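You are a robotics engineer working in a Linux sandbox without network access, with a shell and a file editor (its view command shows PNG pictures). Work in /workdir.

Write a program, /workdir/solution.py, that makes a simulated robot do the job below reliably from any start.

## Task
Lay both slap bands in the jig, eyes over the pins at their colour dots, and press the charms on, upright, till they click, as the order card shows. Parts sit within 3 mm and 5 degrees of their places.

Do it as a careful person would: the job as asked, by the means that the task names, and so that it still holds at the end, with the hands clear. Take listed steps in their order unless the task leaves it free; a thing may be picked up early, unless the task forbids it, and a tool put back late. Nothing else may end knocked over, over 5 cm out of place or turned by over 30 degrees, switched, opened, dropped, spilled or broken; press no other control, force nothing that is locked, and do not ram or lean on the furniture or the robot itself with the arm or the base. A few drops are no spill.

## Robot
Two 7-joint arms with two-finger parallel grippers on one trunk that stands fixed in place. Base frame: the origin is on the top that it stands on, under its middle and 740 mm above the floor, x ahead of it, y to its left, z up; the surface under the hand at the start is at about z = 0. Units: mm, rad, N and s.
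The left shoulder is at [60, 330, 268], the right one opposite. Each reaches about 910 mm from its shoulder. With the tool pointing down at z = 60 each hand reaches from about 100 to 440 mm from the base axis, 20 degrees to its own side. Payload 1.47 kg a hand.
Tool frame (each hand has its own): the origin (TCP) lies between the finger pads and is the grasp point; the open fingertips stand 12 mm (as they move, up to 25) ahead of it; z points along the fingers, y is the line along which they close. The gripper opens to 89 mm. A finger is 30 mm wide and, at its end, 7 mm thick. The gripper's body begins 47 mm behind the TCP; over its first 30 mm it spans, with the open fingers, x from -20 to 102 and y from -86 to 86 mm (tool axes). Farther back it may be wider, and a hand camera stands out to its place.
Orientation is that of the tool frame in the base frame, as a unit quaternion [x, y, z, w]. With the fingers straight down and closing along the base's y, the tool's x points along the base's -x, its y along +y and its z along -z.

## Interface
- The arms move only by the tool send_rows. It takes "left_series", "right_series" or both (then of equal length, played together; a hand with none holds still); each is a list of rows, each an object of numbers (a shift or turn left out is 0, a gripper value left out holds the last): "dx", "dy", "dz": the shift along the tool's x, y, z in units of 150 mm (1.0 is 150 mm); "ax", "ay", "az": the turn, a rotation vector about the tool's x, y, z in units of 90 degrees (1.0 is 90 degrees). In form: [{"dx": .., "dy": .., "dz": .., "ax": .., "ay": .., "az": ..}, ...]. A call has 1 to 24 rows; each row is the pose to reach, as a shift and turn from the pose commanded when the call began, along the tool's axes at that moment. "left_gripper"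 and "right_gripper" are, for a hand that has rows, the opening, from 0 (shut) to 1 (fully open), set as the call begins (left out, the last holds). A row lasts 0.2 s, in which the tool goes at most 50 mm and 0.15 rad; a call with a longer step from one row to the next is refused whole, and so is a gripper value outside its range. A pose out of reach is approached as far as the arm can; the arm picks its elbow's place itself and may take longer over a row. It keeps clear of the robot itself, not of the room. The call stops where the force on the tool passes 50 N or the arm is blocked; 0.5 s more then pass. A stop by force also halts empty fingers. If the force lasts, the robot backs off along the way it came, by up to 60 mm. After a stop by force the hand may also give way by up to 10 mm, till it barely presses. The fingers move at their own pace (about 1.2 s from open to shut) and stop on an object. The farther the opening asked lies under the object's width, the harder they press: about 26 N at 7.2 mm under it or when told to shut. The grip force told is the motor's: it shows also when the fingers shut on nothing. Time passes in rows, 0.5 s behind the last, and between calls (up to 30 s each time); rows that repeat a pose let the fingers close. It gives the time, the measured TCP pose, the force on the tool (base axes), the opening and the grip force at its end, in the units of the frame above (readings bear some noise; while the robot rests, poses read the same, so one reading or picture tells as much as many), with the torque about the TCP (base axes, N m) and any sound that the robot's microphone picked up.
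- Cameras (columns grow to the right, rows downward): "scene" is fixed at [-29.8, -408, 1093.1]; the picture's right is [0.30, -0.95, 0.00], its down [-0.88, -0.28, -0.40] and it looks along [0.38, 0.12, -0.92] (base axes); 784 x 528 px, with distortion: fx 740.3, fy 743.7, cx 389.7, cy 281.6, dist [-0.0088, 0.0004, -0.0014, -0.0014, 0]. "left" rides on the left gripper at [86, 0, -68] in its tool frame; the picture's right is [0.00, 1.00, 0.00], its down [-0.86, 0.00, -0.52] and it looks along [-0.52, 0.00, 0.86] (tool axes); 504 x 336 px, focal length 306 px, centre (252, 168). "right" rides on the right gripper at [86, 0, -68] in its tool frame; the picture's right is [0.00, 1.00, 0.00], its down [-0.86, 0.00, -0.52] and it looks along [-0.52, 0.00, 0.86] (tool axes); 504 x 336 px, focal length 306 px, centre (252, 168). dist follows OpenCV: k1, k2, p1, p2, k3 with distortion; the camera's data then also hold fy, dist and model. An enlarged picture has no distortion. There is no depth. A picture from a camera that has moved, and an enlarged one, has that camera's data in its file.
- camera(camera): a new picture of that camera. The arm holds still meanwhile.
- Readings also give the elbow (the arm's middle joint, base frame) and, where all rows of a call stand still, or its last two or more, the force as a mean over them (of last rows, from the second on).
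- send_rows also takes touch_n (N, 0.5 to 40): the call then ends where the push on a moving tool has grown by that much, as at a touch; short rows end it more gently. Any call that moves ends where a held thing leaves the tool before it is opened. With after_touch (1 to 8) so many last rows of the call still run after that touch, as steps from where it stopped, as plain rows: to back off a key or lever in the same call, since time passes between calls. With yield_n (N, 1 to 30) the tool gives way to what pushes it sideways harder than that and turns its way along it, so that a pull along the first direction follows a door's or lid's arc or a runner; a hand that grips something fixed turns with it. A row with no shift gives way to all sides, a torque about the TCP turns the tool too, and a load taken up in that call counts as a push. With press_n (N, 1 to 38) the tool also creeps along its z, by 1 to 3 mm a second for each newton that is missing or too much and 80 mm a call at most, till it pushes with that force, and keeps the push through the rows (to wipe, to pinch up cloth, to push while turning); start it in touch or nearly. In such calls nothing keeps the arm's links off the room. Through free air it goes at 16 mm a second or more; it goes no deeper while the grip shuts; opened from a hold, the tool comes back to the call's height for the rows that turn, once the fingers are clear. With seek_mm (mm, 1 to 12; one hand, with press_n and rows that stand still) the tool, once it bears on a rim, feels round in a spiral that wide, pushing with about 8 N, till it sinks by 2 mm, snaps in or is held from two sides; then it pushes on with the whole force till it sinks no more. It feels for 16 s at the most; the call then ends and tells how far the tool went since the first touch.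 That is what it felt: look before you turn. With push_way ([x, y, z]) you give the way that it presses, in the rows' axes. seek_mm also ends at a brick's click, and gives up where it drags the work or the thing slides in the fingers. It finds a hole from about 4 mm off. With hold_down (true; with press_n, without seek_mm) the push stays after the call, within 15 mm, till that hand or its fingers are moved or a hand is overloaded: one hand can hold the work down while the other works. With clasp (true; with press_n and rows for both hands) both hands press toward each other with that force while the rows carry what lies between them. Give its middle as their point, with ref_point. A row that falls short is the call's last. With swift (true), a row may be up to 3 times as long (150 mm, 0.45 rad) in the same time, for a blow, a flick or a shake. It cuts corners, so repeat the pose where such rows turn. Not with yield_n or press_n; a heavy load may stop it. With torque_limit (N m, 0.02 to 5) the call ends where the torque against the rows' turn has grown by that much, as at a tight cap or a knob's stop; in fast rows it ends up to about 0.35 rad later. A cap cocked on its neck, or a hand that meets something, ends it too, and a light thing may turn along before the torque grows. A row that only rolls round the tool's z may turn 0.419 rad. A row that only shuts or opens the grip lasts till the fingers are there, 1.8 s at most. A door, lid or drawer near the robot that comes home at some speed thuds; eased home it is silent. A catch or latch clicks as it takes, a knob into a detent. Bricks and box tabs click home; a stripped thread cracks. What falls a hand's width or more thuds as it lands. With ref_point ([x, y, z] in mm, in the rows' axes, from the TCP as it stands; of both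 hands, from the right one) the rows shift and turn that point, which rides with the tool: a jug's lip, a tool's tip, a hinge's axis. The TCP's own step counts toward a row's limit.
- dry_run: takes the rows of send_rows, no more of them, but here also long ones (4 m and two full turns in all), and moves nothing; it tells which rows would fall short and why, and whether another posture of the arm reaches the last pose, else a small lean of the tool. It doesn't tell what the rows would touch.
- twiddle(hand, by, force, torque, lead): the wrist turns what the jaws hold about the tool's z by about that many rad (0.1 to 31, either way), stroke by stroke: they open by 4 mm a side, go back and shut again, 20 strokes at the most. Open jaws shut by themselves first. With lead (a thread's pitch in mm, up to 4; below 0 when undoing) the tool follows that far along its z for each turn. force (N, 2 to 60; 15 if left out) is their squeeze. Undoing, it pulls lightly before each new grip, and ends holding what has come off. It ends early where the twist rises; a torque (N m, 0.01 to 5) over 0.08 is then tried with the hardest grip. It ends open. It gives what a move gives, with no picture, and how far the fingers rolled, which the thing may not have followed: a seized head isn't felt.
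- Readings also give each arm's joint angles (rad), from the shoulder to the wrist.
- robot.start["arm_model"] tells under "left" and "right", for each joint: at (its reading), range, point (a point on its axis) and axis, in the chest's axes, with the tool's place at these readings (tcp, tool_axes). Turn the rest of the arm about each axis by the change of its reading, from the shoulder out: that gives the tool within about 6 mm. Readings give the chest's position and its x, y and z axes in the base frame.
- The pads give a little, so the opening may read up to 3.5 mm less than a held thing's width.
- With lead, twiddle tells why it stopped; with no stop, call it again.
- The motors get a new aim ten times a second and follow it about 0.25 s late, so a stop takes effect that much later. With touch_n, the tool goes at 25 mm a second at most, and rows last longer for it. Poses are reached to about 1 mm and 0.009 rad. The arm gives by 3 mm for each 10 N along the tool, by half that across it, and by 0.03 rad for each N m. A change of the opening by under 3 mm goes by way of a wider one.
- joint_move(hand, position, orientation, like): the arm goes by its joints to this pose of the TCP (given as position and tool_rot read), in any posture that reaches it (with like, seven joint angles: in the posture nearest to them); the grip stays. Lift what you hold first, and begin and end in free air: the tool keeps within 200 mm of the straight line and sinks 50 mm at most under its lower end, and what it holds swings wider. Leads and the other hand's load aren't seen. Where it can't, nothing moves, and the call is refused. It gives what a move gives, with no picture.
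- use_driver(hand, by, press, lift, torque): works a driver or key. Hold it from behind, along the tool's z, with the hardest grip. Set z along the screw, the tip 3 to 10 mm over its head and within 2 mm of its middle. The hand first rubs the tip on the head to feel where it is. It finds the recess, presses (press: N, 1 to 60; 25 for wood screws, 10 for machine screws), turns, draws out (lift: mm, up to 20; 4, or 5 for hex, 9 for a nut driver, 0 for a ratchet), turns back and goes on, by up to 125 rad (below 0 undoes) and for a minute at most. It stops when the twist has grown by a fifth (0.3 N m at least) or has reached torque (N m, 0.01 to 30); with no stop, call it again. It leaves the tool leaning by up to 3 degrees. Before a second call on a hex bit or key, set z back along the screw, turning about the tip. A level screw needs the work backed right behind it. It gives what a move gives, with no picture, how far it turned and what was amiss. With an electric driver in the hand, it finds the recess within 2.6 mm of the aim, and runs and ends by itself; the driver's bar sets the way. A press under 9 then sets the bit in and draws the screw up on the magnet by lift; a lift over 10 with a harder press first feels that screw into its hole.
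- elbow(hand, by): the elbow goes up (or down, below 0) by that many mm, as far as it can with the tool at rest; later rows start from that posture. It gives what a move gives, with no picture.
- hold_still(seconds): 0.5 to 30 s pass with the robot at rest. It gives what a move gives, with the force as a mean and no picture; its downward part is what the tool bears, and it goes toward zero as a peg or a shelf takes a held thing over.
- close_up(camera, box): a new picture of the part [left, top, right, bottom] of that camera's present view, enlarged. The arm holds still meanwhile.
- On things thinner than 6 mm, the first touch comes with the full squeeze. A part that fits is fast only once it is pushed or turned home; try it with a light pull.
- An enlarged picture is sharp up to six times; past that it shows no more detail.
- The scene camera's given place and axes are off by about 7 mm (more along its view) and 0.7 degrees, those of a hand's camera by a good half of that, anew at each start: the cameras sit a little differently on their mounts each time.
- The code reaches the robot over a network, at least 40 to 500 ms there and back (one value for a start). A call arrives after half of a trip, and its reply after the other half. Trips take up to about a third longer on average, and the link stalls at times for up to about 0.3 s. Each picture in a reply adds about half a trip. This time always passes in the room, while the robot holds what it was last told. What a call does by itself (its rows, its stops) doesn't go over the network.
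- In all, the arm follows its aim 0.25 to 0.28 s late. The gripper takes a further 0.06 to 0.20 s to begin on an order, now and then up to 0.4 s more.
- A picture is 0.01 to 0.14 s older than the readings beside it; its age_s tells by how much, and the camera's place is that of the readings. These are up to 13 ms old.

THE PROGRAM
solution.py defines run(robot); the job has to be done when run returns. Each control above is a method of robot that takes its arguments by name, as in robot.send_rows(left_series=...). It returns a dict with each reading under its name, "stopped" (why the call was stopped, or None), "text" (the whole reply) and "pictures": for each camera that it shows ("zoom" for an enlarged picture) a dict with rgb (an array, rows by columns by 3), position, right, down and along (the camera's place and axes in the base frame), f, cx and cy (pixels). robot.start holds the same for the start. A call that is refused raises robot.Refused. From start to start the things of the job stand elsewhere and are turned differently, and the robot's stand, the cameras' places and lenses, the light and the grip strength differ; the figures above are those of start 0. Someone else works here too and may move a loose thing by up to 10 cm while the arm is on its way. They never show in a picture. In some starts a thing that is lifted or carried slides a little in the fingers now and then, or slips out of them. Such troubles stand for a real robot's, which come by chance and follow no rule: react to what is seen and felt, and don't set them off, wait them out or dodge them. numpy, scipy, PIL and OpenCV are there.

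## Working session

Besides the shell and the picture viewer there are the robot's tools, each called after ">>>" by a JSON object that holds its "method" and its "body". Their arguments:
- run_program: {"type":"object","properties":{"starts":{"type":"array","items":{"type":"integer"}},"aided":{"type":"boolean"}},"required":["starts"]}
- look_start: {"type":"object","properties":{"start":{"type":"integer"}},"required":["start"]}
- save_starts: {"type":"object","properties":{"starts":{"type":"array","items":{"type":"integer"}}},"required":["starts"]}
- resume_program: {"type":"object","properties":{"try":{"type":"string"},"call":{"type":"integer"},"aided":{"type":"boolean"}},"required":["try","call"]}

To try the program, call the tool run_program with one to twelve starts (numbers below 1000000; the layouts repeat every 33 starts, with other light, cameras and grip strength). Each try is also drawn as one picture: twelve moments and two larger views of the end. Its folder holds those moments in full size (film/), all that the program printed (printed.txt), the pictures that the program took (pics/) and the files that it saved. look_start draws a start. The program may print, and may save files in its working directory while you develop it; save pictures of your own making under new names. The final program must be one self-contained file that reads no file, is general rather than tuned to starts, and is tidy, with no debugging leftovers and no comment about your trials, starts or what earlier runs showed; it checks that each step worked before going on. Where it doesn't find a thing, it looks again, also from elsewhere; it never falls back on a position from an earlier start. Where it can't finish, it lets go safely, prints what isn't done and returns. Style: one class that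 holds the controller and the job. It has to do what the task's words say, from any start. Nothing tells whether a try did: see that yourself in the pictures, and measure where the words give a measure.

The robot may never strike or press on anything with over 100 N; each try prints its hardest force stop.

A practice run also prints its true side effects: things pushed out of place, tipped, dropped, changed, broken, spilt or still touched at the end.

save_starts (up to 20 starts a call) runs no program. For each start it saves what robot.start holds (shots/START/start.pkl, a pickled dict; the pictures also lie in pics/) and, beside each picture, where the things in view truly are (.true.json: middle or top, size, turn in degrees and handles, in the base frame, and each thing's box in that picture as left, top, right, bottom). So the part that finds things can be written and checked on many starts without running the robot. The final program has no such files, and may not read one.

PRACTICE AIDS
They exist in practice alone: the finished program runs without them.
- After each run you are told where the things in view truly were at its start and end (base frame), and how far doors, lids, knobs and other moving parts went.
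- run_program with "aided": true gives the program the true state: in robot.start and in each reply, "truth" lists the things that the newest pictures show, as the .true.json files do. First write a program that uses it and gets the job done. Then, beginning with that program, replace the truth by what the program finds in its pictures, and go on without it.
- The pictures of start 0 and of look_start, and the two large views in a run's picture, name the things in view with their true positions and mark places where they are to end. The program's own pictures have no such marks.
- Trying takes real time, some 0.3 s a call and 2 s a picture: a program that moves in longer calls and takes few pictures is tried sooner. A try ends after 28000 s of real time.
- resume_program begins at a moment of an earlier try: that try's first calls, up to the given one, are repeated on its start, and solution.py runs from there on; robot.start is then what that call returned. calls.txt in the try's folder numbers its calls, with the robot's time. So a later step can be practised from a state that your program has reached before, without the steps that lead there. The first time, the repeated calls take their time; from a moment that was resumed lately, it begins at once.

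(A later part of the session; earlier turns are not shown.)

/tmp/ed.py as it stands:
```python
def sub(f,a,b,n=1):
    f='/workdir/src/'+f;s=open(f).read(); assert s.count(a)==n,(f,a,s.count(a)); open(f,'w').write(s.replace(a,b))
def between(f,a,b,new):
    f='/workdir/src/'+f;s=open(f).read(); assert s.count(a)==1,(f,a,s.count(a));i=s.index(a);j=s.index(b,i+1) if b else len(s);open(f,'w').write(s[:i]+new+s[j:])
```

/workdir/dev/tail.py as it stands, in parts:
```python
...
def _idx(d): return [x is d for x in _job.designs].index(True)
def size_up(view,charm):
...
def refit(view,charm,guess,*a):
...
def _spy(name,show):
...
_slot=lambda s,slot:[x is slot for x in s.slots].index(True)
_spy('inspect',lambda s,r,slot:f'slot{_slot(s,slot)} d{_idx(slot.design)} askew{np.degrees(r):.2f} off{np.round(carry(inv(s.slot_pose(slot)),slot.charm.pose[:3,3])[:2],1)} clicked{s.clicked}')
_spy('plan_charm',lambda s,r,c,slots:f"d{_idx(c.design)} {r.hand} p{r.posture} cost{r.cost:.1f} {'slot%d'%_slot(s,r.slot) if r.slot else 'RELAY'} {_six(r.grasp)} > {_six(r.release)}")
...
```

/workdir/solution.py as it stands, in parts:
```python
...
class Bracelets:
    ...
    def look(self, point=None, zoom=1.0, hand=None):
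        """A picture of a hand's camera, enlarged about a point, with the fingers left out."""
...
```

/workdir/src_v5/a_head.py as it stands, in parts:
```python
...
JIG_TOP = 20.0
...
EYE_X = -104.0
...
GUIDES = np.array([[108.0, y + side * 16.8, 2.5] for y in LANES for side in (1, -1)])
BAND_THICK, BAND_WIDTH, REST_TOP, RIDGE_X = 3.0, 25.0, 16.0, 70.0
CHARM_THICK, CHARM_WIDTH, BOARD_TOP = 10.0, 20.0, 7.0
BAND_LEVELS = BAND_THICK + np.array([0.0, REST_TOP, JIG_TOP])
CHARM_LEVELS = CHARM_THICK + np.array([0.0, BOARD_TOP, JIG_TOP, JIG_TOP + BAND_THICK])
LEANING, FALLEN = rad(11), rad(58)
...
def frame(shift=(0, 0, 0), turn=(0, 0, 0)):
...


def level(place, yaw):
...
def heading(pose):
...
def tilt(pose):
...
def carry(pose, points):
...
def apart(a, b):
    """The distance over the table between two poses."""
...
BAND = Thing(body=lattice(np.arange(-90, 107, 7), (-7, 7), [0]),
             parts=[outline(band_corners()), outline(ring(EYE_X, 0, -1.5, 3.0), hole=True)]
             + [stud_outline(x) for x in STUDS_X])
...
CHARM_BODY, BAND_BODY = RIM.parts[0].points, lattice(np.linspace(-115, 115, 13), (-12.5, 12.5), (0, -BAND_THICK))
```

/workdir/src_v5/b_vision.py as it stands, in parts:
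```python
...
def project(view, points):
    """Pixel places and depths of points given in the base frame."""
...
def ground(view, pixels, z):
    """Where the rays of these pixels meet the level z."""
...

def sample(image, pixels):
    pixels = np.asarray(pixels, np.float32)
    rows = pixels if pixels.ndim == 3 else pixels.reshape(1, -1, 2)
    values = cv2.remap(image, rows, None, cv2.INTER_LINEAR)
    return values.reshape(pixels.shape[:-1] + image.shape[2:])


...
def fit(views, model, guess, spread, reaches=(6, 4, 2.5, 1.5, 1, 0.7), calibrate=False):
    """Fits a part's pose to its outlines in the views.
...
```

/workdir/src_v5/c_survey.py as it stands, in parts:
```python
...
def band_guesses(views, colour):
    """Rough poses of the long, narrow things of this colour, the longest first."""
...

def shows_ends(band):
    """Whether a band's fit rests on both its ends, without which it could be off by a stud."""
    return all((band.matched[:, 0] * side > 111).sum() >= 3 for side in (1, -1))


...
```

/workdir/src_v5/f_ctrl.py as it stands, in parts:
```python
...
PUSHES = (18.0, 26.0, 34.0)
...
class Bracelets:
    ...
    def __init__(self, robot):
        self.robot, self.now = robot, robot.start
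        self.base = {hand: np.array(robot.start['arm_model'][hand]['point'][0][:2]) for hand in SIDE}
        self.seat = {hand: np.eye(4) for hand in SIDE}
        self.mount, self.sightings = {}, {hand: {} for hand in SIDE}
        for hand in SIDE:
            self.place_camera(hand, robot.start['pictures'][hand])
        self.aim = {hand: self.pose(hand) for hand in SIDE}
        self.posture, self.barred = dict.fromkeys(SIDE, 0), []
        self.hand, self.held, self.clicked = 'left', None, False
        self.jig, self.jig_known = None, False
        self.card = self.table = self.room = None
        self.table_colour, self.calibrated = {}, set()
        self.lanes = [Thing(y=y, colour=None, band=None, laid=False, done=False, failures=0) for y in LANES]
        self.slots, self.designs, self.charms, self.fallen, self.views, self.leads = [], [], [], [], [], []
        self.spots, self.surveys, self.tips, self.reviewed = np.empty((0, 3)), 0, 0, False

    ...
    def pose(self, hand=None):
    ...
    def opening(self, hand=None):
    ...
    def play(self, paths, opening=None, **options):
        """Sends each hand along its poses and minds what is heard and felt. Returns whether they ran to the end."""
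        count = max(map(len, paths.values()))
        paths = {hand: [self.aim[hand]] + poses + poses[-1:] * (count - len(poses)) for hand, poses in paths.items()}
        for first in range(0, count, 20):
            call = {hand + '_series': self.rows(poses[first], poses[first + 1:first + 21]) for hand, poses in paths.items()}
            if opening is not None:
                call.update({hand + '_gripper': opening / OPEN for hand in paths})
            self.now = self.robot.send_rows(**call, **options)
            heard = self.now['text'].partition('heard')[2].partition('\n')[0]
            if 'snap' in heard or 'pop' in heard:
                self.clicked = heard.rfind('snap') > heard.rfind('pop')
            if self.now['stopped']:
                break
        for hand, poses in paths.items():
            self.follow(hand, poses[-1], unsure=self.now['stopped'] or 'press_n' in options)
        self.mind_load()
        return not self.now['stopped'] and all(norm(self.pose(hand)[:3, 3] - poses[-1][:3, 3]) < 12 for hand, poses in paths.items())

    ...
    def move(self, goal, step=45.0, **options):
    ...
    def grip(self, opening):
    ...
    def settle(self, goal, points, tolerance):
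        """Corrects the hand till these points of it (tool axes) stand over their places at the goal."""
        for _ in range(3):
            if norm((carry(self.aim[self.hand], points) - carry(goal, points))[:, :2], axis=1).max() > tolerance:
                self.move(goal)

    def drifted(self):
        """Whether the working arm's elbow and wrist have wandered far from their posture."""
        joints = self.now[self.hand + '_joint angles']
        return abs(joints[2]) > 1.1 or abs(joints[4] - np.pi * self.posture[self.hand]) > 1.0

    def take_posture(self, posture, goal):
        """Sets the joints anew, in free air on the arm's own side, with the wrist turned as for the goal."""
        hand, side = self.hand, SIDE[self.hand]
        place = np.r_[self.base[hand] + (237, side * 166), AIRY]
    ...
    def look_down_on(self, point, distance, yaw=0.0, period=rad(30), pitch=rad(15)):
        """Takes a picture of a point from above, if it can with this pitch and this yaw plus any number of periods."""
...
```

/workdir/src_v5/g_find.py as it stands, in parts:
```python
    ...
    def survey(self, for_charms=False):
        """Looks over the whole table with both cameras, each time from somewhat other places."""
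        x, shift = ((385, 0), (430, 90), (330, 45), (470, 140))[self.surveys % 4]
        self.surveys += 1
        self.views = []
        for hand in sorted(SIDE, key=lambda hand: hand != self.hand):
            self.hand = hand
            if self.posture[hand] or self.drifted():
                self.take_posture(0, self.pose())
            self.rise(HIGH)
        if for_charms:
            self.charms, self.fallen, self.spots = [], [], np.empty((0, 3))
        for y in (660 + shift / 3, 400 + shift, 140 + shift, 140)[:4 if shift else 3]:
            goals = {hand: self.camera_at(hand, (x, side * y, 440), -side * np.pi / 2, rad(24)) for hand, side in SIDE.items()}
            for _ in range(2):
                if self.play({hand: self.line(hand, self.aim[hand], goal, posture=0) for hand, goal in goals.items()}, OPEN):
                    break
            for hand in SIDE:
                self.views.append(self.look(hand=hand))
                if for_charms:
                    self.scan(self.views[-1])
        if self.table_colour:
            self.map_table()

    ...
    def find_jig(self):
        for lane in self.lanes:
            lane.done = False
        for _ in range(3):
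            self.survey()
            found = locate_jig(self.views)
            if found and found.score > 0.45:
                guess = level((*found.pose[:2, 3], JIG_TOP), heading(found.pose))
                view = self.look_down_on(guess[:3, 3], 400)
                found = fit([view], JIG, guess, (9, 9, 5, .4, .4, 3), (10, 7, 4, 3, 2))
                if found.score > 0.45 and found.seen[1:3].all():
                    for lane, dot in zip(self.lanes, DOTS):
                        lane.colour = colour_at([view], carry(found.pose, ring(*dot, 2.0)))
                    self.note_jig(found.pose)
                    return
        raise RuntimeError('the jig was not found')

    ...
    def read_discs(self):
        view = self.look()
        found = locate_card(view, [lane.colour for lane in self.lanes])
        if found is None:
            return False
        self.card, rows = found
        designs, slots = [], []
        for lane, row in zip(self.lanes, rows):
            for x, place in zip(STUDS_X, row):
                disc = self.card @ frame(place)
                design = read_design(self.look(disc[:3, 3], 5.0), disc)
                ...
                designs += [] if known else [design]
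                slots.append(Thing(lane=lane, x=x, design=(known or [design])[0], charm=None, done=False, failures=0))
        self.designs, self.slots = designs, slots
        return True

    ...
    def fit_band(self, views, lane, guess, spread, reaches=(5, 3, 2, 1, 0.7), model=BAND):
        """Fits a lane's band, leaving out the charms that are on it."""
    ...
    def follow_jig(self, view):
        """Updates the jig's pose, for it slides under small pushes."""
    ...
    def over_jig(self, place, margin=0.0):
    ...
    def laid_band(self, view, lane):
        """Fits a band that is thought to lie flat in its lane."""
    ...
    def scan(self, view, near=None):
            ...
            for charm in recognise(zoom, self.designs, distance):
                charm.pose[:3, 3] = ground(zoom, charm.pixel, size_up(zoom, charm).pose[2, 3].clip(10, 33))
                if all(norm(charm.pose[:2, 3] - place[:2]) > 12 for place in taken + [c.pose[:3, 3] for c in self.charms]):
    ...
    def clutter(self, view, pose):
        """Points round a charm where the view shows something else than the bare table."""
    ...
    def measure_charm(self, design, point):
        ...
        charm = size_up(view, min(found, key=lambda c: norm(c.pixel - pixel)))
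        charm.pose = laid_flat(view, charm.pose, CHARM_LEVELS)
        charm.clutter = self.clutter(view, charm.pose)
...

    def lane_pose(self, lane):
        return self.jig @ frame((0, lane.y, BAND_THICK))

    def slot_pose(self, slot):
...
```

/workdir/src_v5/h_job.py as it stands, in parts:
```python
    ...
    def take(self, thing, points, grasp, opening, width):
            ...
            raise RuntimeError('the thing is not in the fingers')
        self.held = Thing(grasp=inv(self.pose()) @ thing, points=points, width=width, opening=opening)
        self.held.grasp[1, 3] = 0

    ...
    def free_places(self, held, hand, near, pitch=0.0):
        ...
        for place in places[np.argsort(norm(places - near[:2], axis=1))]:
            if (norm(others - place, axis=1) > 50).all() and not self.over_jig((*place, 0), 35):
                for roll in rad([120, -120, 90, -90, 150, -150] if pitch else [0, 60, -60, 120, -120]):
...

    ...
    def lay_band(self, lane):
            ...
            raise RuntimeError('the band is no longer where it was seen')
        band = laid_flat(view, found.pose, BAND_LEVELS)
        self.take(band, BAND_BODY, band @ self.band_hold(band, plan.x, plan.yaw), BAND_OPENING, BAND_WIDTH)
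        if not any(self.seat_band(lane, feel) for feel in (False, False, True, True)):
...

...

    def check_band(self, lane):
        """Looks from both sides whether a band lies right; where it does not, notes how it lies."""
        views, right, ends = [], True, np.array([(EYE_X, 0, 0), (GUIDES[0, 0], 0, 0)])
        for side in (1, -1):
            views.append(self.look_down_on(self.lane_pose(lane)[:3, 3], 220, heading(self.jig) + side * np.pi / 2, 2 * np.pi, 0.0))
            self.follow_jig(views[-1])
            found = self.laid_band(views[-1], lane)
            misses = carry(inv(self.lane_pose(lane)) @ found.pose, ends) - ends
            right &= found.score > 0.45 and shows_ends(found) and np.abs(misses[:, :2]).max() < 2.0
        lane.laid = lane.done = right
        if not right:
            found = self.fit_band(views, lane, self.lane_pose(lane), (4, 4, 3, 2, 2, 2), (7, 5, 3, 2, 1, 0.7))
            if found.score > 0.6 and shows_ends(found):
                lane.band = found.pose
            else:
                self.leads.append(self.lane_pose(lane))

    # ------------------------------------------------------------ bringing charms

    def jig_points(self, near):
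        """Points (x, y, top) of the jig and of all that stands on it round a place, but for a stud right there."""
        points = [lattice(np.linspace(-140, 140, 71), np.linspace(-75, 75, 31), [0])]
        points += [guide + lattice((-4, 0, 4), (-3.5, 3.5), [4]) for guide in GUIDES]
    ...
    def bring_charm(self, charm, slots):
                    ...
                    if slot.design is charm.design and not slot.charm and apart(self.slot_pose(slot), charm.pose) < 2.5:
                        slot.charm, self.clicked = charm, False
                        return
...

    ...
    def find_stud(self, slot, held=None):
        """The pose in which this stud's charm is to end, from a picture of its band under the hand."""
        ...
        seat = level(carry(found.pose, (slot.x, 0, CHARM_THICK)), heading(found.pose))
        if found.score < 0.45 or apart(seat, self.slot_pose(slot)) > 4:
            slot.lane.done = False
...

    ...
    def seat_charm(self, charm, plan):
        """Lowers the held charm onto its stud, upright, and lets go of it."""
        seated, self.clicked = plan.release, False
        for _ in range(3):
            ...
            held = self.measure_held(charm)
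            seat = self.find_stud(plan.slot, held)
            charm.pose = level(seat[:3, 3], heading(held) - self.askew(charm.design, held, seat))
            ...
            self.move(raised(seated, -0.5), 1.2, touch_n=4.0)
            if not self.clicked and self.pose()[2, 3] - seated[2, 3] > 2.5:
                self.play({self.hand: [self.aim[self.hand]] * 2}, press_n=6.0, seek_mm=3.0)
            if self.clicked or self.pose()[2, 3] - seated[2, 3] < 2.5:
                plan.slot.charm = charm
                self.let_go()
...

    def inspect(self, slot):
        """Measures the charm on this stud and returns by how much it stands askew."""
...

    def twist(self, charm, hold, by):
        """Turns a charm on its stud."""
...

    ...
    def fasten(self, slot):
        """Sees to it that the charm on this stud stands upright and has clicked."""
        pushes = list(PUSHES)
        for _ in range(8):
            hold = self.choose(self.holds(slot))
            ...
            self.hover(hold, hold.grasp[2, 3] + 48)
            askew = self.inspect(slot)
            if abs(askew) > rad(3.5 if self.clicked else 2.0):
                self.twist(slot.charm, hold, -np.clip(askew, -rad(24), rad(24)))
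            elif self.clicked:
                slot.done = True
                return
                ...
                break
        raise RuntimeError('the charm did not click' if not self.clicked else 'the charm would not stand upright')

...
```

```bash
cd /tmp; cat > e9.py <<'E'
from ed import *
between('c_survey.py','def shows_ends(band):',None,'''def end_marks(band):
    """How many points of a band's fit lie on either of its ends; without them it could be off by a stud."""
    return [(band.matched[:, 0] * side > 111).sum() for side in (1, -1)]


def locate_band(view, colour):
    """The pose of the band of this colour, where the view shows its studs and both its ends, or None."""
    fits = [fit([view], BAND, at_height(view, guess, z) @ level((0, 0, 0), turn), (6, 6, 8, 2, 4, 3), (6, 4, 2.5, 1.5, 1))
            for guess, z, turn in product(band_guesses([view], colour)[:2], (BAND_THICK, JIG_TOP), (0, np.pi))]
    fits = [found for found in fits if min(end_marks(found)) >= 5 and found.score > 0.55]
    return max(fits, key=lambda result: result.score).pose if fits else None


def laid_flat(view, pose, levels):
    """The pose put onto the nearest of these levels, if it about lies there."""
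    z = min(levels, key=lambda height: abs(height - pose[2, 3]))
    if abs(z - pose[2, 3]) > 3.5 or abs(pose[2, 0]) > rad(2) or tilt(pose) > LEANING:
        return pose
    return level(at_height(view, pose, z)[:3, 3], heading(pose))
''')
sub('b_vision.py','''def sample(image, pixels):''','''def at_height(view, pose, z):
    """The pose shifted along its line of sight to this height."""
    return frame(ground(view, project(view, pose[:3, 3])[0], z) - pose[:3, 3]) @ pose


def sample(image, pixels):''')
sub('a_head.py','BAND_LEVELS = BAND_THICK + np.array([0.0, REST_TOP, JIG_TOP])\n','')
sub('h_job.py','''        band = laid_flat(view, found.pose, BAND_LEVELS)
''','''        floors = [JIG_TOP] if self.over_jig(found.pose[:3, 3]) else [0.0, REST_TOP]
        band = laid_flat(view, found.pose, np.add(floors, BAND_THICK))
''')
between('h_job.py','''        for _ in range(2):
            if self.move(grasp, 3''','''        self.held = Thing(grasp=inv(self.pose()) @ thing''','''        for _ in range(3):
            if not self.move(grasp, 3, touch_n=5.0) or abs(self.pose()[2, 3] - grasp[2, 3]) < 1.0:
                break
        blocked = self.now['stopped'] and self.pose()[2, 3] - grasp[2, 3] > 2.2
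        if not blocked:
            self.grip(width - 8)
        if blocked or abs(self.opening() - width + 0.5) > 3:
            self.barred.append((self.hand, grasp))
            self.leads.append(thing)
            self.grip(opening)
            raise RuntimeError('the fingers came down on something' if blocked else 'the thing is not in the fingers')
''')
between('h_job.py','''        views, right, ends = [], True''','''                lane.band = found.pose''','''        views, verdicts, ends = [], [], np.array([(EYE_X, 0, 0), (GUIDES[0, 0], 0, 0)])
        for side in (1, -1):
            views.append(self.look_down_on(self.lane_pose(lane)[:3, 3], 220, heading(self.jig) + side * np.pi / 2, 2 * np.pi, 0.0))
            self.follow_jig(views[-1])
            found = self.laid_band(views[-1], lane)
            misses = carry(inv(self.lane_pose(lane)) @ found.pose, ends) - ends
            verdicts.append(found.agree[0] > 0.6 and max(end_marks(found)) >= 5 and np.abs(misses[:, :2]).max() < 2.0)
        loaded = any(slot.charm for slot in self.slots if slot.lane is lane)
        lane.laid = lane.done = any(verdicts) if loaded else all(verdicts)
        if not lane.done:
            found = self.fit_band(views, lane, self.lane_pose(lane), (4, 4, 3, 2, 2, 2), (7, 5, 3, 2, 1, 0.7))
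            if found.score > 0.6 and min(end_marks(found)) >= 5:
''')
sub('h_job.py','if found.score < 0.45 or apart(seat, self.slot_pose(slot)) > 4:','if found.agree[0] < 0.6 or found.score < 0.3 or apart(seat, self.slot_pose(slot)) > 4:')
# clicks per stud
sub('f_ctrl.py',"self.hand, self.held, self.clicked = 'left', None, False","self.hand, self.held, self.stud = 'left', None, Thing()")
sub('f_ctrl.py',"self.clicked = heard.rfind","self.stud.clicked = heard.rfind")
sub('g_find.py',"design=(known or [design])[0], charm=None, done=False, failures=0))","design=(known or [design])[0], charm=None, clicked=False, done=False, failures=0))")
sub('h_job.py',"slot.charm, self.clicked = charm, False","slot.charm = charm")
sub('h_job.py',"seated, self.clicked = plan.release, False","seated, self.stud = plan.release, plan.slot\n        self.stud.clicked = False")
sub('h_job.py',"seat = self.find_stud(plan.slot, held)","seat = self.find_stud(self.stud, held)")
sub('h_job.py',"if not self.clicked and self.pose()","if not self.stud.clicked and self.pose()")
sub('h_job.py',"if self.clicked or self.pose()[2, 3] - seated[2, 3] < 2.5:\n                plan.slot.charm = charm","if self.stud.clicked or self.pose()[2, 3] - seated[2, 3] < 2.5:\n                self.stud.charm = charm")
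sub('h_job.py',"pushes = list(PUSHES)\n","pushes, self.stud = list(PUSHES), slot\n")
sub('h_job.py',"rad(3.5 if self.clicked else 2.0)","rad(3.5 if slot.clicked else 2.0)")
sub('h_job.py',"""elif self.clicked:
                slot.done = True""","""elif slot.clicked:
                slot.done, slot.failures = True, 0""")
sub('h_job.py',"'the charm did not click' if not self.clicked else 'the charm would not stand upright'","'the charm would not stand upright' if slot.clicked else 'the charm did not click'")
sub('h_job.py',"""            for lane in self.lanes:
                lane.done = False
        else:""","""            for part in self.lanes + self.slots:
                part.done = False
        else:""")
between('g_find.py','''        charm.pose = laid_flat(view, charm.pose, CHARM_LEVELS)''','''    def lane_pose''','''        charm.pose = at_height(view, charm.pose, charm.pose[2, 3] - min(0.0, carry(charm.pose, CHARM_BODY)[:, 2].min()))
        if tilt(charm.pose) < LEANING and charm.pose[2, 3] < CHARM_LEVELS[1]:
            board = (norm(self.clutter(view, charm.pose)[:, :2] - charm.pose[:2, 3], axis=1) < 20).sum()
            height = charm.pose[2, 3] + np.interp(board, (0, 80), (-2.5, 2.5))
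            charm.pose = at_height(view, charm.pose, np.clip(height, *CHARM_LEVELS[:2]))
        charm.pose = laid_flat(view, charm.pose, CHARM_LEVELS)
        charm.clutter = self.clutter(view, charm.pose)
        return charm

''')
sub('g_find.py',"charm.pose[:3, 3] = ground(zoom, charm.pixel, size_up(zoom, charm).pose[2, 3].clip(10, 33))","charm.pose = at_height(zoom, charm.pose, size_up(zoom, charm).pose[2, 3].clip(10, 33))")
sub('h_job.py',"not self.over_jig((*place, 0), 35)","not self.over_jig((*place, 0), 42)")
E
cp -r /workdir/src /workdir/src_v5b; python3 e9.py; cd /workdir; grep -n "clicked\|shows_ends" src/*.py dev/*.py | cut -c1-170; sed -i 's/clicked{s.clicked}/clicked{slot.clicked}/' dev/tail.py; dev/build.sh
```

```text
src/f_ctrl.py:185:                self.stud.clicked = heard.rfind('snap') > heard.rfind('pop')
src/g_find.py:112:                slots.append(Thing(lane=lane, x=x, design=(known or [design])[0], charm=None, clicked=False, done=False, failures=0))
src/h_job.py:360:        self.stud.clicked = False
src/h_job.py:372:            if not self.stud.clicked and self.pose()[2, 3] - seated[2, 3] > 2.5:
src/h_job.py:374:            if self.stud.clicked or self.pose()[2, 3] - seated[2, 3] < 2.5:
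src/h_job.py:410:        """Sees to it that the charm on this stud stands upright and has clicked."""
src/h_job.py:418:            if abs(askew) > rad(3.5 if slot.clicked else 2.0):
src/h_job.py:420:            elif slot.clicked:
src/h_job.py:427:        raise RuntimeError('the charm would not stand upright' if slot.clicked else 'the charm did not click')
dev/tail.py:53:_spy('inspect',lambda s,r,slot:f'slot{_slot(s,slot)} d{_idx(slot.design)} askew{np.degrees(r):.2f} off{np.round(carry(inv(s.slot_pose(slot)),slot.charm.pos
1884 solution.py
```

```bash
cd /tmp; cat > e10.py <<'E'
from ed import *
sub('h_job.py',"""            for part in self.lanes + self.slots:
                part.done = False
        else:""","""            for lane in self.lanes:
                lane.done = False
        else:""")
between('h_job.py','''    def check_band(self, lane):''','''    # ------------------------------------------------------------ bringing''','''    def check_band(self, lane):
        """Looks from both sides whether a band and its charms lie right; where the band does not, notes how it lies."""
        views, verdicts, ends = [], [], np.array([(EYE_X, 0, 0), (GUIDES[0, 0], 0, 0)])
        for side in (1, -1):
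            views.append(self.look_down_on(self.lane_pose(lane)[:3, 3], 220, heading(self.jig) + side * np.pi / 2, 2 * np.pi, 0.0))
            self.follow_jig(views[-1])
            found = self.laid_band(views[-1], lane)
            misses = carry(inv(self.lane_pose(lane)) @ found.pose, ends) - ends
            verdicts.append(found.agree[0] > 0.6 and max(end_marks(found)) >= 5 and np.abs(misses[:, :2]).max() < 2.0)
        filled = [slot for slot in self.slots if slot.lane is lane and slot.charm]
        lane.laid = lane.done = any(verdicts) if filled else all(verdicts)
        for slot in filled:
            askew = self.measure_on_stud(slot, self.slot_pose(slot))
            slot.done = slot.done and askew is not None and abs(askew) < rad(4)
        if not lane.done:
            found = self.fit_band(views, lane, self.lane_pose(lane), (4, 4, 3, 2, 2, 2), (7, 5, 3, 2, 1, 0.7))
            if found.score > 0.6 and min(end_marks(found)) >= 5:
                lane.band = found.pose
            else:
                self.leads.append(self.lane_pose(lane))

''')
between('h_job.py','''    def inspect(self, slot):''','''    def twist(self''','''    def measure_on_stud(self, slot, seat):
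        """By how much the charm on this stud stands askew, or None if it is not seen there."""
        charm, view = slot.charm, self.look(seat[:3, 3], 4.0)
        found = max((refit(view, charm, level(seat[:3, 3], heading(charm.pose) + turn), (2, 2, .3, .5, .5, 8), (2.5, 1.5, 1, 0.6, 0.4))
                     for turn in rad([0, 12, -12, 24, -24, 36, -36])), key=lambda result: result.likeness + result.score)
        if not found.sure or apart(found.pose, seat) > 3:
            return None
        charm.pose = level((*found.pose[:2, 3], seat[2, 3]), heading(found.pose))
        return self.askew(charm.design, found.pose, seat)

''')
sub('h_job.py','''            askew = self.inspect(slot)
''','''            askew = self.measure_on_stud(slot, self.find_stud(slot))
            if askew is None:
                slot.charm = None
                self.leads.append(self.slot_pose(slot))
                raise RuntimeError('the charm is not seen on its stud')
''')
s=open('/workdir/dev/tail.py').read()
i=s.index("_spy('inspect'");j=s.index('\n',i)
s=s[:i]+'''_spy('measure_on_stud',lambda s,r,slot,seat:f'slot{_slot(s,slot)} d{_idx(slot.design)} '+('UNSEEN' if r is None else f'askew{np.degrees(r):.2f} off{np.round(carry(inv(s.slot_pose(slot)),slot.charm.pose[:3,3])[:2],1)} clicked{slot.clicked}'))'''+s[j:]
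s=s.replace("'inspect'","'measure_on_stud'")
open('/workdir/dev/tail.py','w').write(s)
E
python3 e10.py; cd /workdir; dev/build.sh; cp solution.py /tmp/sol22.py; cat > /tmp/undef.py <<'E'
import ast,sys,builtins,re
s=open('/workdir/solution.py').read().split('# ---- development')[0];t=ast.parse(s)
names={n.id for n in ast.walk(t) if isinstance(n,ast.Name) and isinstance(n.ctx,ast.Load)}
defs={n.id for n in ast.walk(t) if isinstance(n,ast.Name) and not isinstance(n.ctx,ast.Load)}|{n.name for n in ast.walk(t) if isinstance(n,(ast.FunctionDef,ast.ClassDef,ast.ExceptHandler))}|{n.arg for n in ast.walk(t) if isinstance(n,ast.arg)}|{(a.asname or a.name) for n in ast.walk(t) if isinstance(n,(ast.Import,ast.ImportFrom)) for a in n.names}
print('undefined',names-defs-set(dir(builtins)))
attrs={n.attr for n in ast.walk(t) if isinstance(n,ast.Attribute)}
print('unused',defs-names-attrs)
m={n.name for c in t.body if isinstance(c,ast.ClassDef) for n in c.body if isinstance(n,ast.FunctionDef)}|{n.attr for n in ast.walk(t) if isinstance(n,ast.Attribute) and isinstance(n.ctx,ast.Store)}
print('self?',{n.attr for n in ast.walk(t) if isinstance(n,ast.Attribute) and isinstance(n.value,ast.Name) and n.value.id=='self'}-m)
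print('long',[(i+1,len(l)) for i,l in enumerate(s.split('\n')) if len(l)>130])
E
python3 /tmp/undef.py
```

```text
1888 solution.py
undefined set()
unused {None, '__init__', '_'}
self? set()
long [(919, 133), (963, 136), (1098, 134), (1173, 133), (1448, 131), (1522, 131), (1595, 138), (1681, 135)]
```

>>> {"method": "run_program", "body": {"starts": [8,12,15,20,10,17,18,23]}}

```text
start 8: the program ran to its end; ended at 864 s after 666 calls; force stops 0; side effects: none; picture: runs/022_start8/film.png
truly, at the start (base frame, mm): band jig middle [303.0, 226.0, 14.0], turned -179.0 degrees; slap band middle [172.0, 459.0, 18.0], turned -83.0 degrees; slap band middle [141.0, -15.0, 18.0], turned -72.0 degrees; heart charm middle [544.0, -184.0, 5.0], turned 9.0 degrees; letter m charm middle [366.0, 674.0, 12.0], turned -180.0 degrees; letter a charm middle [522.0, -11.0, 5.0], turned 38.0 degrees; letter m charm middle [435.0, 577.0, 5.0], turned 98.0 degrees; letter a charm middle [355.0, -151.0, 12.0], turned -151.0 degrees; letter n charm middle [441.0, 376.0, 5.0], turned -50.0 degrees; heart charm middle [442.0, -7.0, 5.0], turned -125.0 degrees; star charm middle [291.0, 526.0, 10.0], turned 169.0 degrees; letter b charm middle [225.0, -155.0, 5.0], turned -178.0 degrees; letter r charm middle [449.0, 486.0, 5.0], turned -145.0 degrees; letter a charm middle [282.0, -34.0, 5.0], turned 45.0 degrees; letter v charm middle [326.0, 602.0, 12.0], turned -64.0 degrees; letter o charm middle [307.0, 34.0, 12.0], turned 172.0 degrees
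truly, at the end (base frame, mm): band jig middle [303.0, 226.0, 14.0], turned -179.0 degrees; slap band middle [304.0, 190.0, 22.0], turned -179.0 degrees; slap band middle [302.0, 262.0, 22.0], turned -179.0 degrees; heart charm middle [380.0, 191.0, 28.0], turned 180.0 degrees; letter m charm middle [352.0, 190.0, 28.0], turned -179.0 degrees; letter a charm middle [268.0, 189.0, 28.0], turned -178.0 degrees; letter m charm middle [296.0, 190.0, 28.0], turned -179.0 degrees; letter a charm middle [324.0, 190.0, 28.0], turned 179.0 degrees; letter n charm middle [240.0, 189.0, 28.0], turned -180.0 degrees; heart charm middle [212.0, 189.0, 28.0], turned -179.0 degrees; star charm middle [378.0, 263.0, 28.0], turned -35.0 degrees; letter b charm middle [350.0, 262.0, 28.0], turned -179.0 degrees; letter r charm middle [322.0, 262.0, 28.0], turned -179.0 degrees; letter a charm middle [294.0, 261.0, 28.0], turned -178.0 degrees; letter v charm middle [266.0, 261.0, 28.0], turned 180.0 degrees; letter o charm middle [238.0, 261.0, 28.0], turned -179.0 degrees
Setback: the thing is not in the fingers
Both bands are laid and all charms are on.
real 1442 sim 863.6

start 12: the program ran to its end; ended at 960 s after 613 calls; force stops 0; side effects: none; picture: runs/022_start12/film.png
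truly, at the start (base frame, mm): band jig middle [303.0, -250.0, 14.0], turned -90.0 degrees; slap band middle [180.0, 30.0, 18.0], turned -108.0 degrees; slap band middle [141.0, -526.0, 18.0], turned -116.0 degrees; heart charm middle [478.0, -561.0, 5.0], turned 149.0 degrees; letter m charm middle [453.0, 161.0, 12.0], turned 26.0 degrees; letter a charm middle [523.0, -525.0, 5.0], turned 95.0 degrees; letter m charm middle [490.0, 126.0, 12.0], turned -80.0 degrees; letter a charm middle [297.0, -615.0, 12.0], turned -159.0 degrees; letter n charm middle [468.0, -115.0, 5.0], turned -20.0 degrees; heart charm middle [366.0, -520.0, 12.0], turned -60.0 degrees; star charm middle [370.0, 54.0, 9.0], turned 90.0 degrees; letter b charm middle [196.0, -719.0, 5.0], turned -116.0 degrees; letter r charm middle [484.0, 44.0, 12.0], turned -88.0 degrees; letter a charm middle [309.0, -568.0, 12.0], turned -72.0 degrees; letter v charm middle [386.0, 137.0, 9.0], turned 89.0 degrees; letter o charm middle [239.0, -540.0, 5.0], turned -53.0 degrees
truly, at the end (base frame, mm): band jig middle [303.0, -250.0, 14.0], turned -90.0 degrees; slap band middle [339.0, -249.0, 22.0], turned -90.0 degrees; slap band middle [267.0, -250.0, 22.0], turned -90.0 degrees; heart charm middle [339.0, -341.0, 28.0], turned -90.0 degrees; letter m charm middle [339.0, -257.0, 28.0], turned -90.0 degrees; letter a charm middle [339.0, -229.0, 28.0], turned -91.0 degrees; letter m charm middle [339.0, -201.0, 28.0], turned -90.0 degrees; letter a charm middle [267.0, -258.0, 28.0], turned -90.0 degrees; letter n charm middle [339.0, -313.0, 28.0], turned -90.0 degrees; heart charm middle [339.0, -173.0, 28.0], turned -90.0 degrees; star charm middle [267.0, -174.0, 28.0], turned -18.0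 degrees; letter b charm middle [267.0, -202.0, 28.0], turned -90.0 degrees; letter r charm middle [267.0, -230.0, 28.0], turned -90.0 degrees; letter a charm middle [339.0, -285.0, 28.0], turned -90.0 degrees; letter v charm middle [267.0, -286.0, 28.0], turned -91.0 degrees; letter o charm middle [267.0, -314.0, 28.0], turned 93.0 degrees

Both bands are laid and all charms are on.
real 1501 sim 959.9

start 15: the program ran to its end; ended at 965 s after 671 calls; force stops 0; side effects: none; picture: runs/022_start15/film.png
truly, at the start (base frame, mm): band jig middle [302.0, 220.0, 14.0], turned -163.0 degrees; slap band middle [213.0, 502.0, 18.0], turned -95.0 degrees; slap band middle [168.0, -48.0, 18.0], turned -113.0 degrees; heart charm middle [506.0, -226.0, 5.0], turned 159.0 degrees; letter m charm middle [304.0, 662.0, 5.0], turned 175.0 degrees; letter a charm middle [440.0, -79.0, 5.0], turned -144.0 degrees; letter m charm middle [407.0, 533.0, 12.0], turned -2.0 degrees; letter a charm middle [345.0, -102.0, 12.0], turned -61.0 degrees; letter n charm middle [475.0, 376.0, 5.0], turned 28.0 degrees; heart charm middle [377.0, 8.0, 12.0], turned -45.0 degrees; star charm middle [325.0, 500.0, 12.0], turned -59.0 degrees; letter b charm middle [259.0, -276.0, 5.0], turned 40.0 degrees; letter r charm middle [479.0, 477.0, 5.0], turned 115.0 degrees; letter a charm middle [334.0, -53.0, 12.0], turned -57.0 degrees; letter v charm middle [289.0, 569.0, 9.0], turned 118.0 degrees; letter o charm middle [284.0, -34.0, 5.0], turned 134.0 degrees
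truly, at the end (base frame, mm): band jig middle [302.0, 220.0, 14.0], turned -164.0 degrees; slap band middle [313.0, 186.0, 22.0], turned -164.0 degrees; slap band middle [292.0, 254.0, 22.0], turned -164.0 degrees; heart charm middle [224.0, 160.0, 28.0], turned -163.0 degrees; letter m charm middle [359.0, 200.0, 28.0], turned -164.0 degrees; letter a charm middle [284.0, 252.0, 28.0], turned -165.0 degrees; letter m charm middle [305.0, 184.0, 28.0], turned -164.0 degrees; letter a charm middle [278.0, 176.0, 28.0], turned -165.0 degrees; letter n charm middle [251.0, 168.0, 28.0], turned 16.0 degrees; heart charm middle [385.0, 208.0, 28.0], turned -164.0 degrees; star charm middle [365.0, 276.0, 28.0], turned -92.0 degrees; letter b charm middle [338.0, 268.0, 28.0], turned -164.0 degrees; letter r charm middle [311.0, 260.0, 28.0], turned -164.0 degrees; letter a charm middle [332.0, 192.0, 28.0], turned -164.0 degrees; letter v charm middle [257.0, 244.0, 28.0], turned -163.0 degrees; letter o charm middle [230.0, 236.0, 28.0], turned -164.0 degrees
Setback: the thing is not in the fingers
Both bands are laid and all charms are on.
real 1565 sim 964.9

start 20: the program ran to its end; ended at 800 s after 597 calls; force stops 0; side effects: none; picture: runs/022_start20/film.png
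truly, at the start (base frame, mm): band jig middle [278.0, -119.0, 14.0], turned 168.0 degrees; slap band middle [133.0, 149.0, 18.0], turned -91.0 degrees; slap band middle [175.0, -436.0, 18.0], turned -85.0 degrees; heart charm middle [551.0, -568.0, 5.0], turned -19.0 degrees; letter a charm middle [443.0, -517.0, 5.0], turned -164.0 degrees; letter m charm middle [540.0, 220.0, 5.0], turned 22.0 degrees; letter a charm middle [317.0, -419.0, 12.0], turned -73.0 degrees; letter n charm middle [385.0, 38.0, 12.0], turned 40.0 degrees; heart charm middle [435.0, -386.0, 5.0], turned -11.0 degrees; star charm middle [312.0, 135.0, 12.0], turned -62.0 degrees; letter b charm middle [390.0, -608.0, 5.0], turned -60.0 degrees; letter r charm middle [491.0, 31.0, 5.0], turned 123.0 degrees; letter a charm middle [317.0, -369.0, 12.0], turned -70.0 degrees; letter v charm middle [316.0, 187.0, 12.0], turned -68.0 degrees; letter o charm middle [330.0, -303.0, 12.0], turned -90.0 degrees; star charm middle [316.0, 70.0, 12.0], turned 40.0 degrees
truly, at the end (base frame, mm): band jig middle [276.0, -122.0, 14.0], turned 167.0 degrees; slap band middle [267.0, -158.0, 22.0], turned 167.0 degrees; slap band middle [284.0, -87.0, 22.0], turned 167.0 degrees; heart charm middle [178.0, -137.0, 28.0], turned 166.0 degrees; letter m charm middle [260.0, -156.0, 28.0], turned 167.0 degrees; letter a charm middle [232.0, -150.0, 28.0], turned 166.0 degrees; letter m charm middle [314.0, -169.0, 28.0], turned 167.0 degrees; letter a charm middle [287.0, -162.0, 28.0], turned 167.0 degrees; letter n charm middle [205.0, -143.0, 28.0], turned -13.0 degrees; heart charm middle [341.0, -175.0, 28.0], turned 166.0 degrees; star charm middle [195.0, -66.0, 28.0], turned -49.0 degrees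; letter b charm middle [331.0, -98.0, 28.0], turned 167.0 degrees; letter r charm middle [304.0, -91.0, 28.0], turned 168.0 degrees; letter a charm middle [277.0, -85.0, 28.0], turned 168.0 degrees; letter v charm middle [249.0, -79.0, 28.0], turned 168.0 degrees; letter o charm middle [222.0, -72.0, 28.0], turned -12.0 degrees
Setback: the thing is not in the fingers
Setback: the band is not seen in its place
Both bands are laid and all charms are on.
real 1385 sim 799.5

start 10: the program ran to its end; ended at 713 s after 590 calls; force stops 0; side effects: none; picture: runs/022_start10/film.png
truly, at the start (base frame, mm): band jig middle [324.0, -178.0, 14.0], turned 164.0 degrees; slap band middle [164.0, 80.0, 18.0], turned -119.0 degrees; slap band middle [194.0, -435.0, 18.0], turned -106.0 degrees; heart charm middle [563.0, -513.0, 5.0], turned 91.0 degrees; letter m charm middle [524.0, 312.0, 5.0], turned 103.0 degrees; letter a charm middle [372.0, -513.0, 12.0], turned -25.0 degrees; letter m charm middle [419.0, 167.0, 12.0], turned -126.0 degrees; letter a charm middle [317.0, -517.0, 12.0], turned -67.0 degrees; letter n charm middle [407.0, 5.0, 12.0], turned -112.0 degrees; heart charm middle [361.0, -411.0, 12.0], turned -51.0 degrees; star charm middle [342.0, 101.0, 12.0], turned -53.0 degrees; letter b charm middle [480.0, -664.0, 5.0], turned 149.0 degrees; letter r charm middle [399.0, 118.0, 12.0], turned -127.0 degrees; letter a charm middle [326.0, -473.0, 12.0], turned 155.0 degrees; letter o charm middle [308.0, -415.0, 12.0], turned -40.0 degrees; star charm middle [364.0, 18.0, 12.0], turned 76.0 degrees
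truly, at the end (base frame, mm): band jig middle [324.0, -178.0, 14.0], turned 164.0 degrees; slap band middle [314.0, -213.0, 22.0], turned 164.0 degrees; slap band middle [333.0, -144.0, 22.0], turned 164.0 degrees; heart charm middle [226.0, -188.0, 28.0], turned 165.0 degrees; letter m charm middle [307.0, -211.0, 28.0], turned 164.0 degrees; letter a charm middle [326.0, -142.0, 28.0], turned 165.0 degrees; letter m charm middle [361.0, -226.0, 28.0], turned 164.0 degrees; letter a charm middle [280.0, -203.0, 28.0], turned 165.0 degrees; letter n charm middle [253.0, -196.0, 28.0], turned 164.0 degrees; heart charm middle [387.0, -234.0, 28.0], turned 163.0 degrees; star charm middle [245.0, -118.0, 28.0], turned -51.0 degrees; letter b charm middle [380.0, -157.0, 28.0], turned 165.0 degrees; letter r charm middle [353.0, -149.0, 28.0], turned 164.0 degrees; letter a charm middle [334.0, -219.0, 28.0], turned 164.0 degrees; letter v charm middle [299.0, -134.0, 28.0], turned 163.0 degrees; letter o charm middle [272.0, -126.0, 28.0], turned -16.0 degrees
Setback: the thing is not in the fingers
Both bands are laid and all charms are on.
real 1283 sim 712.9

start 17: the program ran to its end; ended at 975 s after 629 calls; force stops 0; side effects: none; picture: runs/022_start17/film.png
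truly, at the start (base frame, mm): band jig middle [329.0, 234.0, 14.0], turned 1.0 degrees; slap band middle [115.0, 508.0, 18.0], turned -75.0 degrees; heart charm middle [496.0, -212.0, 5.0], turned -158.0 degrees; letter m charm middle [491.0, 658.0, 5.0], turned 43.0 degrees; letter a charm middle [379.0, -166.0, 12.0], turned -140.0 degrees; letter m charm middle [459.0, 586.0, 5.0], turned 107.0 degrees; letter n charm middle [455.0, 494.0, 5.0], turned -30.0 degrees; heart charm middle [434.0, 14.0, 5.0], turned -5.0 degrees; star charm middle [301.0, 518.0, 12.0], turned -59.0 degrees; letter b charm middle [468.0, -100.0, 5.0], turned -132.0 degrees; letter r charm middle [401.0, 621.0, 9.0], turned 171.0 degrees; letter a charm middle [301.0, -80.0, 12.0], turned 56.0 degrees; letter v charm middle [221.0, 640.0, 5.0], turned -150.0 degrees; letter o charm middle [309.0, 7.0, 12.0], turned -86.0 degrees; star charm middle [334.0, 476.0, 12.0], turned -75.0 degrees; letter e charm middle [380.0, 51.0, 12.0], turned -54.0 degrees
truly, at the end (base frame, mm): band jig middle [329.0, 234.0, 14.0], turned 1.0 degrees; slap band middle [329.0, 270.0, 22.0], turned 1.0 degrees; slap band middle [329.0, 199.0, 22.0], turned 1.0 degrees; heart charm middle [421.0, 271.0, 28.0], turned 1.0 degrees; letter m charm middle [337.0, 270.0, 28.0], turned 1.0 degrees; letter a charm middle [365.0, 270.0, 28.0], turned 0.0 degrees; letter m charm middle [281.0, 269.0, 28.0], turned 1.0 degrees; letter a charm middle [309.0, 269.0, 28.0], turned 0.0 degrees; letter n charm middle [393.0, 271.0, 28.0], turned -179.0 degrees; heart charm middle [253.0, 268.0, 28.0], turned 1.0 degrees; star charm middle [421.0, 200.0, 28.0], turned -144.0 degrees; letter b charm middle [281.0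, 198.0, 28.0], turned 1.0 degrees; letter r charm middle [309.0, 198.0, 28.0], turned 1.0 degrees; letter a charm middle [337.0, 199.0, 28.0], turned 3.0 degrees; letter v charm middle [365.0, 199.0, 28.0], turned 2.0 degrees; letter o charm middle [393.0, 200.0, 28.0], turned 2.0 degrees
Setback: the thing is not in the fingers
Both bands are laid and all charms are on.
real 1547 sim 974.5

start 18: the program ran to its end; ended at 942 s after 601 calls; force stops 0; side effects: none; picture: runs/022_start18/film.png
truly, at the start (base frame, mm): band jig middle [328.0, -240.0, 14.0], turned 11.0 degrees; slap band middle [143.0, 51.0, 18.0], turned -98.0 degrees; slap band middle [106.0, -501.0, 18.0], turned -58.0 degrees; heart charm middle [415.0, -736.0, 5.0], turned -99.0 degrees; letter m charm middle [373.0, 218.0, 5.0], turned -38.0 degrees; letter a charm middle [518.0, -512.0, 5.0], turned -134.0 degrees; letter m charm middle [446.0, 161.0, 5.0], turned -39.0 degrees; letter a charm middle [319.0, -601.0, 12.0], turned -71.0 degrees; letter n charm middle [485.0, -73.0, 5.0], turned -141.0 degrees; heart charm middle [312.0, -385.0, 5.0], turned 178.0 degrees; star charm middle [319.0, 15.0, 12.0], turned 30.0 degrees; letter b charm middle [243.0, -705.0, 5.0], turned -56.0 degrees; letter r charm middle [476.0, 41.0, 5.0], turned -3.0 degrees; letter a charm middle [348.0, -506.0, 12.0], turned -124.0 degrees; letter v charm middle [298.0, 133.0, 12.0], turned 66.0 degrees; letter o charm middle [288.0, -478.0, 12.0], turned 178.0 degrees
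truly, at the end (base frame, mm): band jig middle [328.0, -240.0, 14.0], turned 11.0 degrees; slap band middle [364.0, -178.0, 27.0], turned 2.0 degrees; slap band middle [334.0, -276.0, 22.0], turned 11.0 degrees; heart charm middle [415.0, -736.0, 5.0], turned -99.0 degrees; letter m charm middle [373.0, 218.0, 5.0], turned -38.0 degrees; letter a charm middle [518.0, -512.0, 5.0], turned -134.0 degrees; letter m charm middle [446.0, 161.0, 5.0], turned -39.0 degrees; letter a charm middle [319.0, -601.0, 12.0], turned -71.0 degrees; letter n charm middle [485.0, -73.0, 5.0], turned -141.0 degrees; heart charm middle [312.0, -385.0, 5.0], turned 178.0 degrees; star charm middle [319.0, 15.0, 12.0], turned 30.0 degrees; letter b charm middle [243.0, -705.0, 5.0], turned -56.0 degrees; letter r charm middle [476.0, 41.0, 5.0], turned -3.0 degrees; letter a charm middle [348.0, -506.0, 12.0], turned -124.0 degrees; letter v charm middle [298.0, 133.0, 12.0], turned 66.0 degrees; letter o charm middle [288.0, -478.0, 12.0], turned 178.0 degrees
: a band was not found
Setback: a band was not found
Setback: a band was not found
Setback: a band was not found
Setback: the jig is no longer where it was seen
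Setback: the jig is no longer where it was seen
Setback: the jig is no longer where it was seen
Setback: the jig is no longer where it was seen
Setback: the jig is no longer where it was seen
Setback: the jig is no longer where it was seen
Not done: band 1, band 2, charm 1 of band 1, charm 2 of band 1, charm 3 of band 1, charm 4 of band 1, charm 5 of band 1, charm 6 of band 1, charm 7 of band 1, charm 1 of band 2, charm 2 of band 2, charm 3 of band 2, charm 4 of band 2, charm 5 of band 2, charm 6 of band 2, charm 7 of band 2
real 1359 sim 941.6

start 23: the program ran to its end; ended at 906 s after 561 calls; force stops 0; side effects: none; picture: runs/022_start23/film.png
truly, at the start (base frame, mm): band jig middle [303.0, -250.0, 14.0], turned -90.0 degrees; slap band middle [102.0, 20.0, 18.0], turned -79.0 degrees; slap band middle [152.0, -519.0, 18.0], turned -122.0 degrees; heart charm middle [367.0, -662.0, 12.0], turned 144.0 degrees; letter m charm middle [522.0, 172.0, 5.0], turned 122.0 degrees; letter a charm middle [408.0, -587.0, 12.0], turned -94.0 degrees; letter m charm middle [378.0, 124.0, 12.0], turned 96.0 degrees; letter a charm middle [282.0, -605.0, 5.0], turned -126.0 degrees; letter n charm middle [438.0, -118.0, 5.0], turned 175.0 degrees; heart charm middle [443.0, -449.0, 5.0], turned -60.0 degrees; star charm middle [310.0, 60.0, 12.0], turned -58.0 degrees; letter b charm middle [240.0, -653.0, 5.0], turned -91.0 degrees; letter r charm middle [447.0, 90.0, 5.0], turned 129.0 degrees; letter a charm middle [341.0, -545.0, 12.0], turned -68.0 degrees; letter v charm middle [310.0, 112.0, 12.0], turned -64.0 degrees; letter o charm middle [314.0, -491.0, 12.0], turned 19.0 degrees
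truly, at the end (base frame, mm): band jig middle [303.0, -250.0, 14.0], turned -90.0 degrees; slap band middle [102.0, 20.0, 18.0], turned -79.0 degrees; slap band middle [268.0, -250.0, 22.0], turned -90.0 degrees; heart charm middle [367.0, -662.0, 12.0], turned 144.0 degrees; letter m charm middle [522.0, 172.0, 5.0], turned 122.0 degrees; letter a charm middle [408.0, -587.0, 12.0], turned -94.0 degrees; letter m charm middle [378.0, 124.0, 12.0], turned 96.0 degrees; letter a charm middle [282.0, -605.0, 5.0], turned -126.0 degrees; letter n charm middle [438.0, -118.0, 5.0], turned 175.0 degrees; heart charm middle [443.0, -449.0, 5.0], turned -60.0 degrees; star charm middle [268.0, -174.0, 28.0], turned -90.0 degrees; letter b charm middle [268.0, -202.0, 28.0], turned -90.0 degrees; letter r charm middle [268.0, -230.0, 28.0], turned -90.0 degrees; letter a charm middle [268.0, -258.0, 28.0], turned -90.0 degrees; letter v charm middle [268.0, -286.0, 28.0], turned -91.0 degrees; letter o charm middle [268.0, -314.0, 28.0], turned 89.0 degrees
ay to the next pose
Setback: no way to the next pose
Setback: no way to the next pose
Setback: no way to the next pose
Setback: no way to the next pose
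Setback: no way to the next pose
Setback: the thing slipped out of the fingers
Setback: the fingers came down on something
Setback: the fingers came down on something
Setback: the thing is not in the fingers
Setback: the thing is not in the fingers
Not done: band 1, charm 1 of band 1, charm 2 of band 1, charm 3 of band 1, charm 4 of band 1, charm 5 of band 1, charm 6 of band 1, charm 7 of band 1
real 1322 sim 905.5
```

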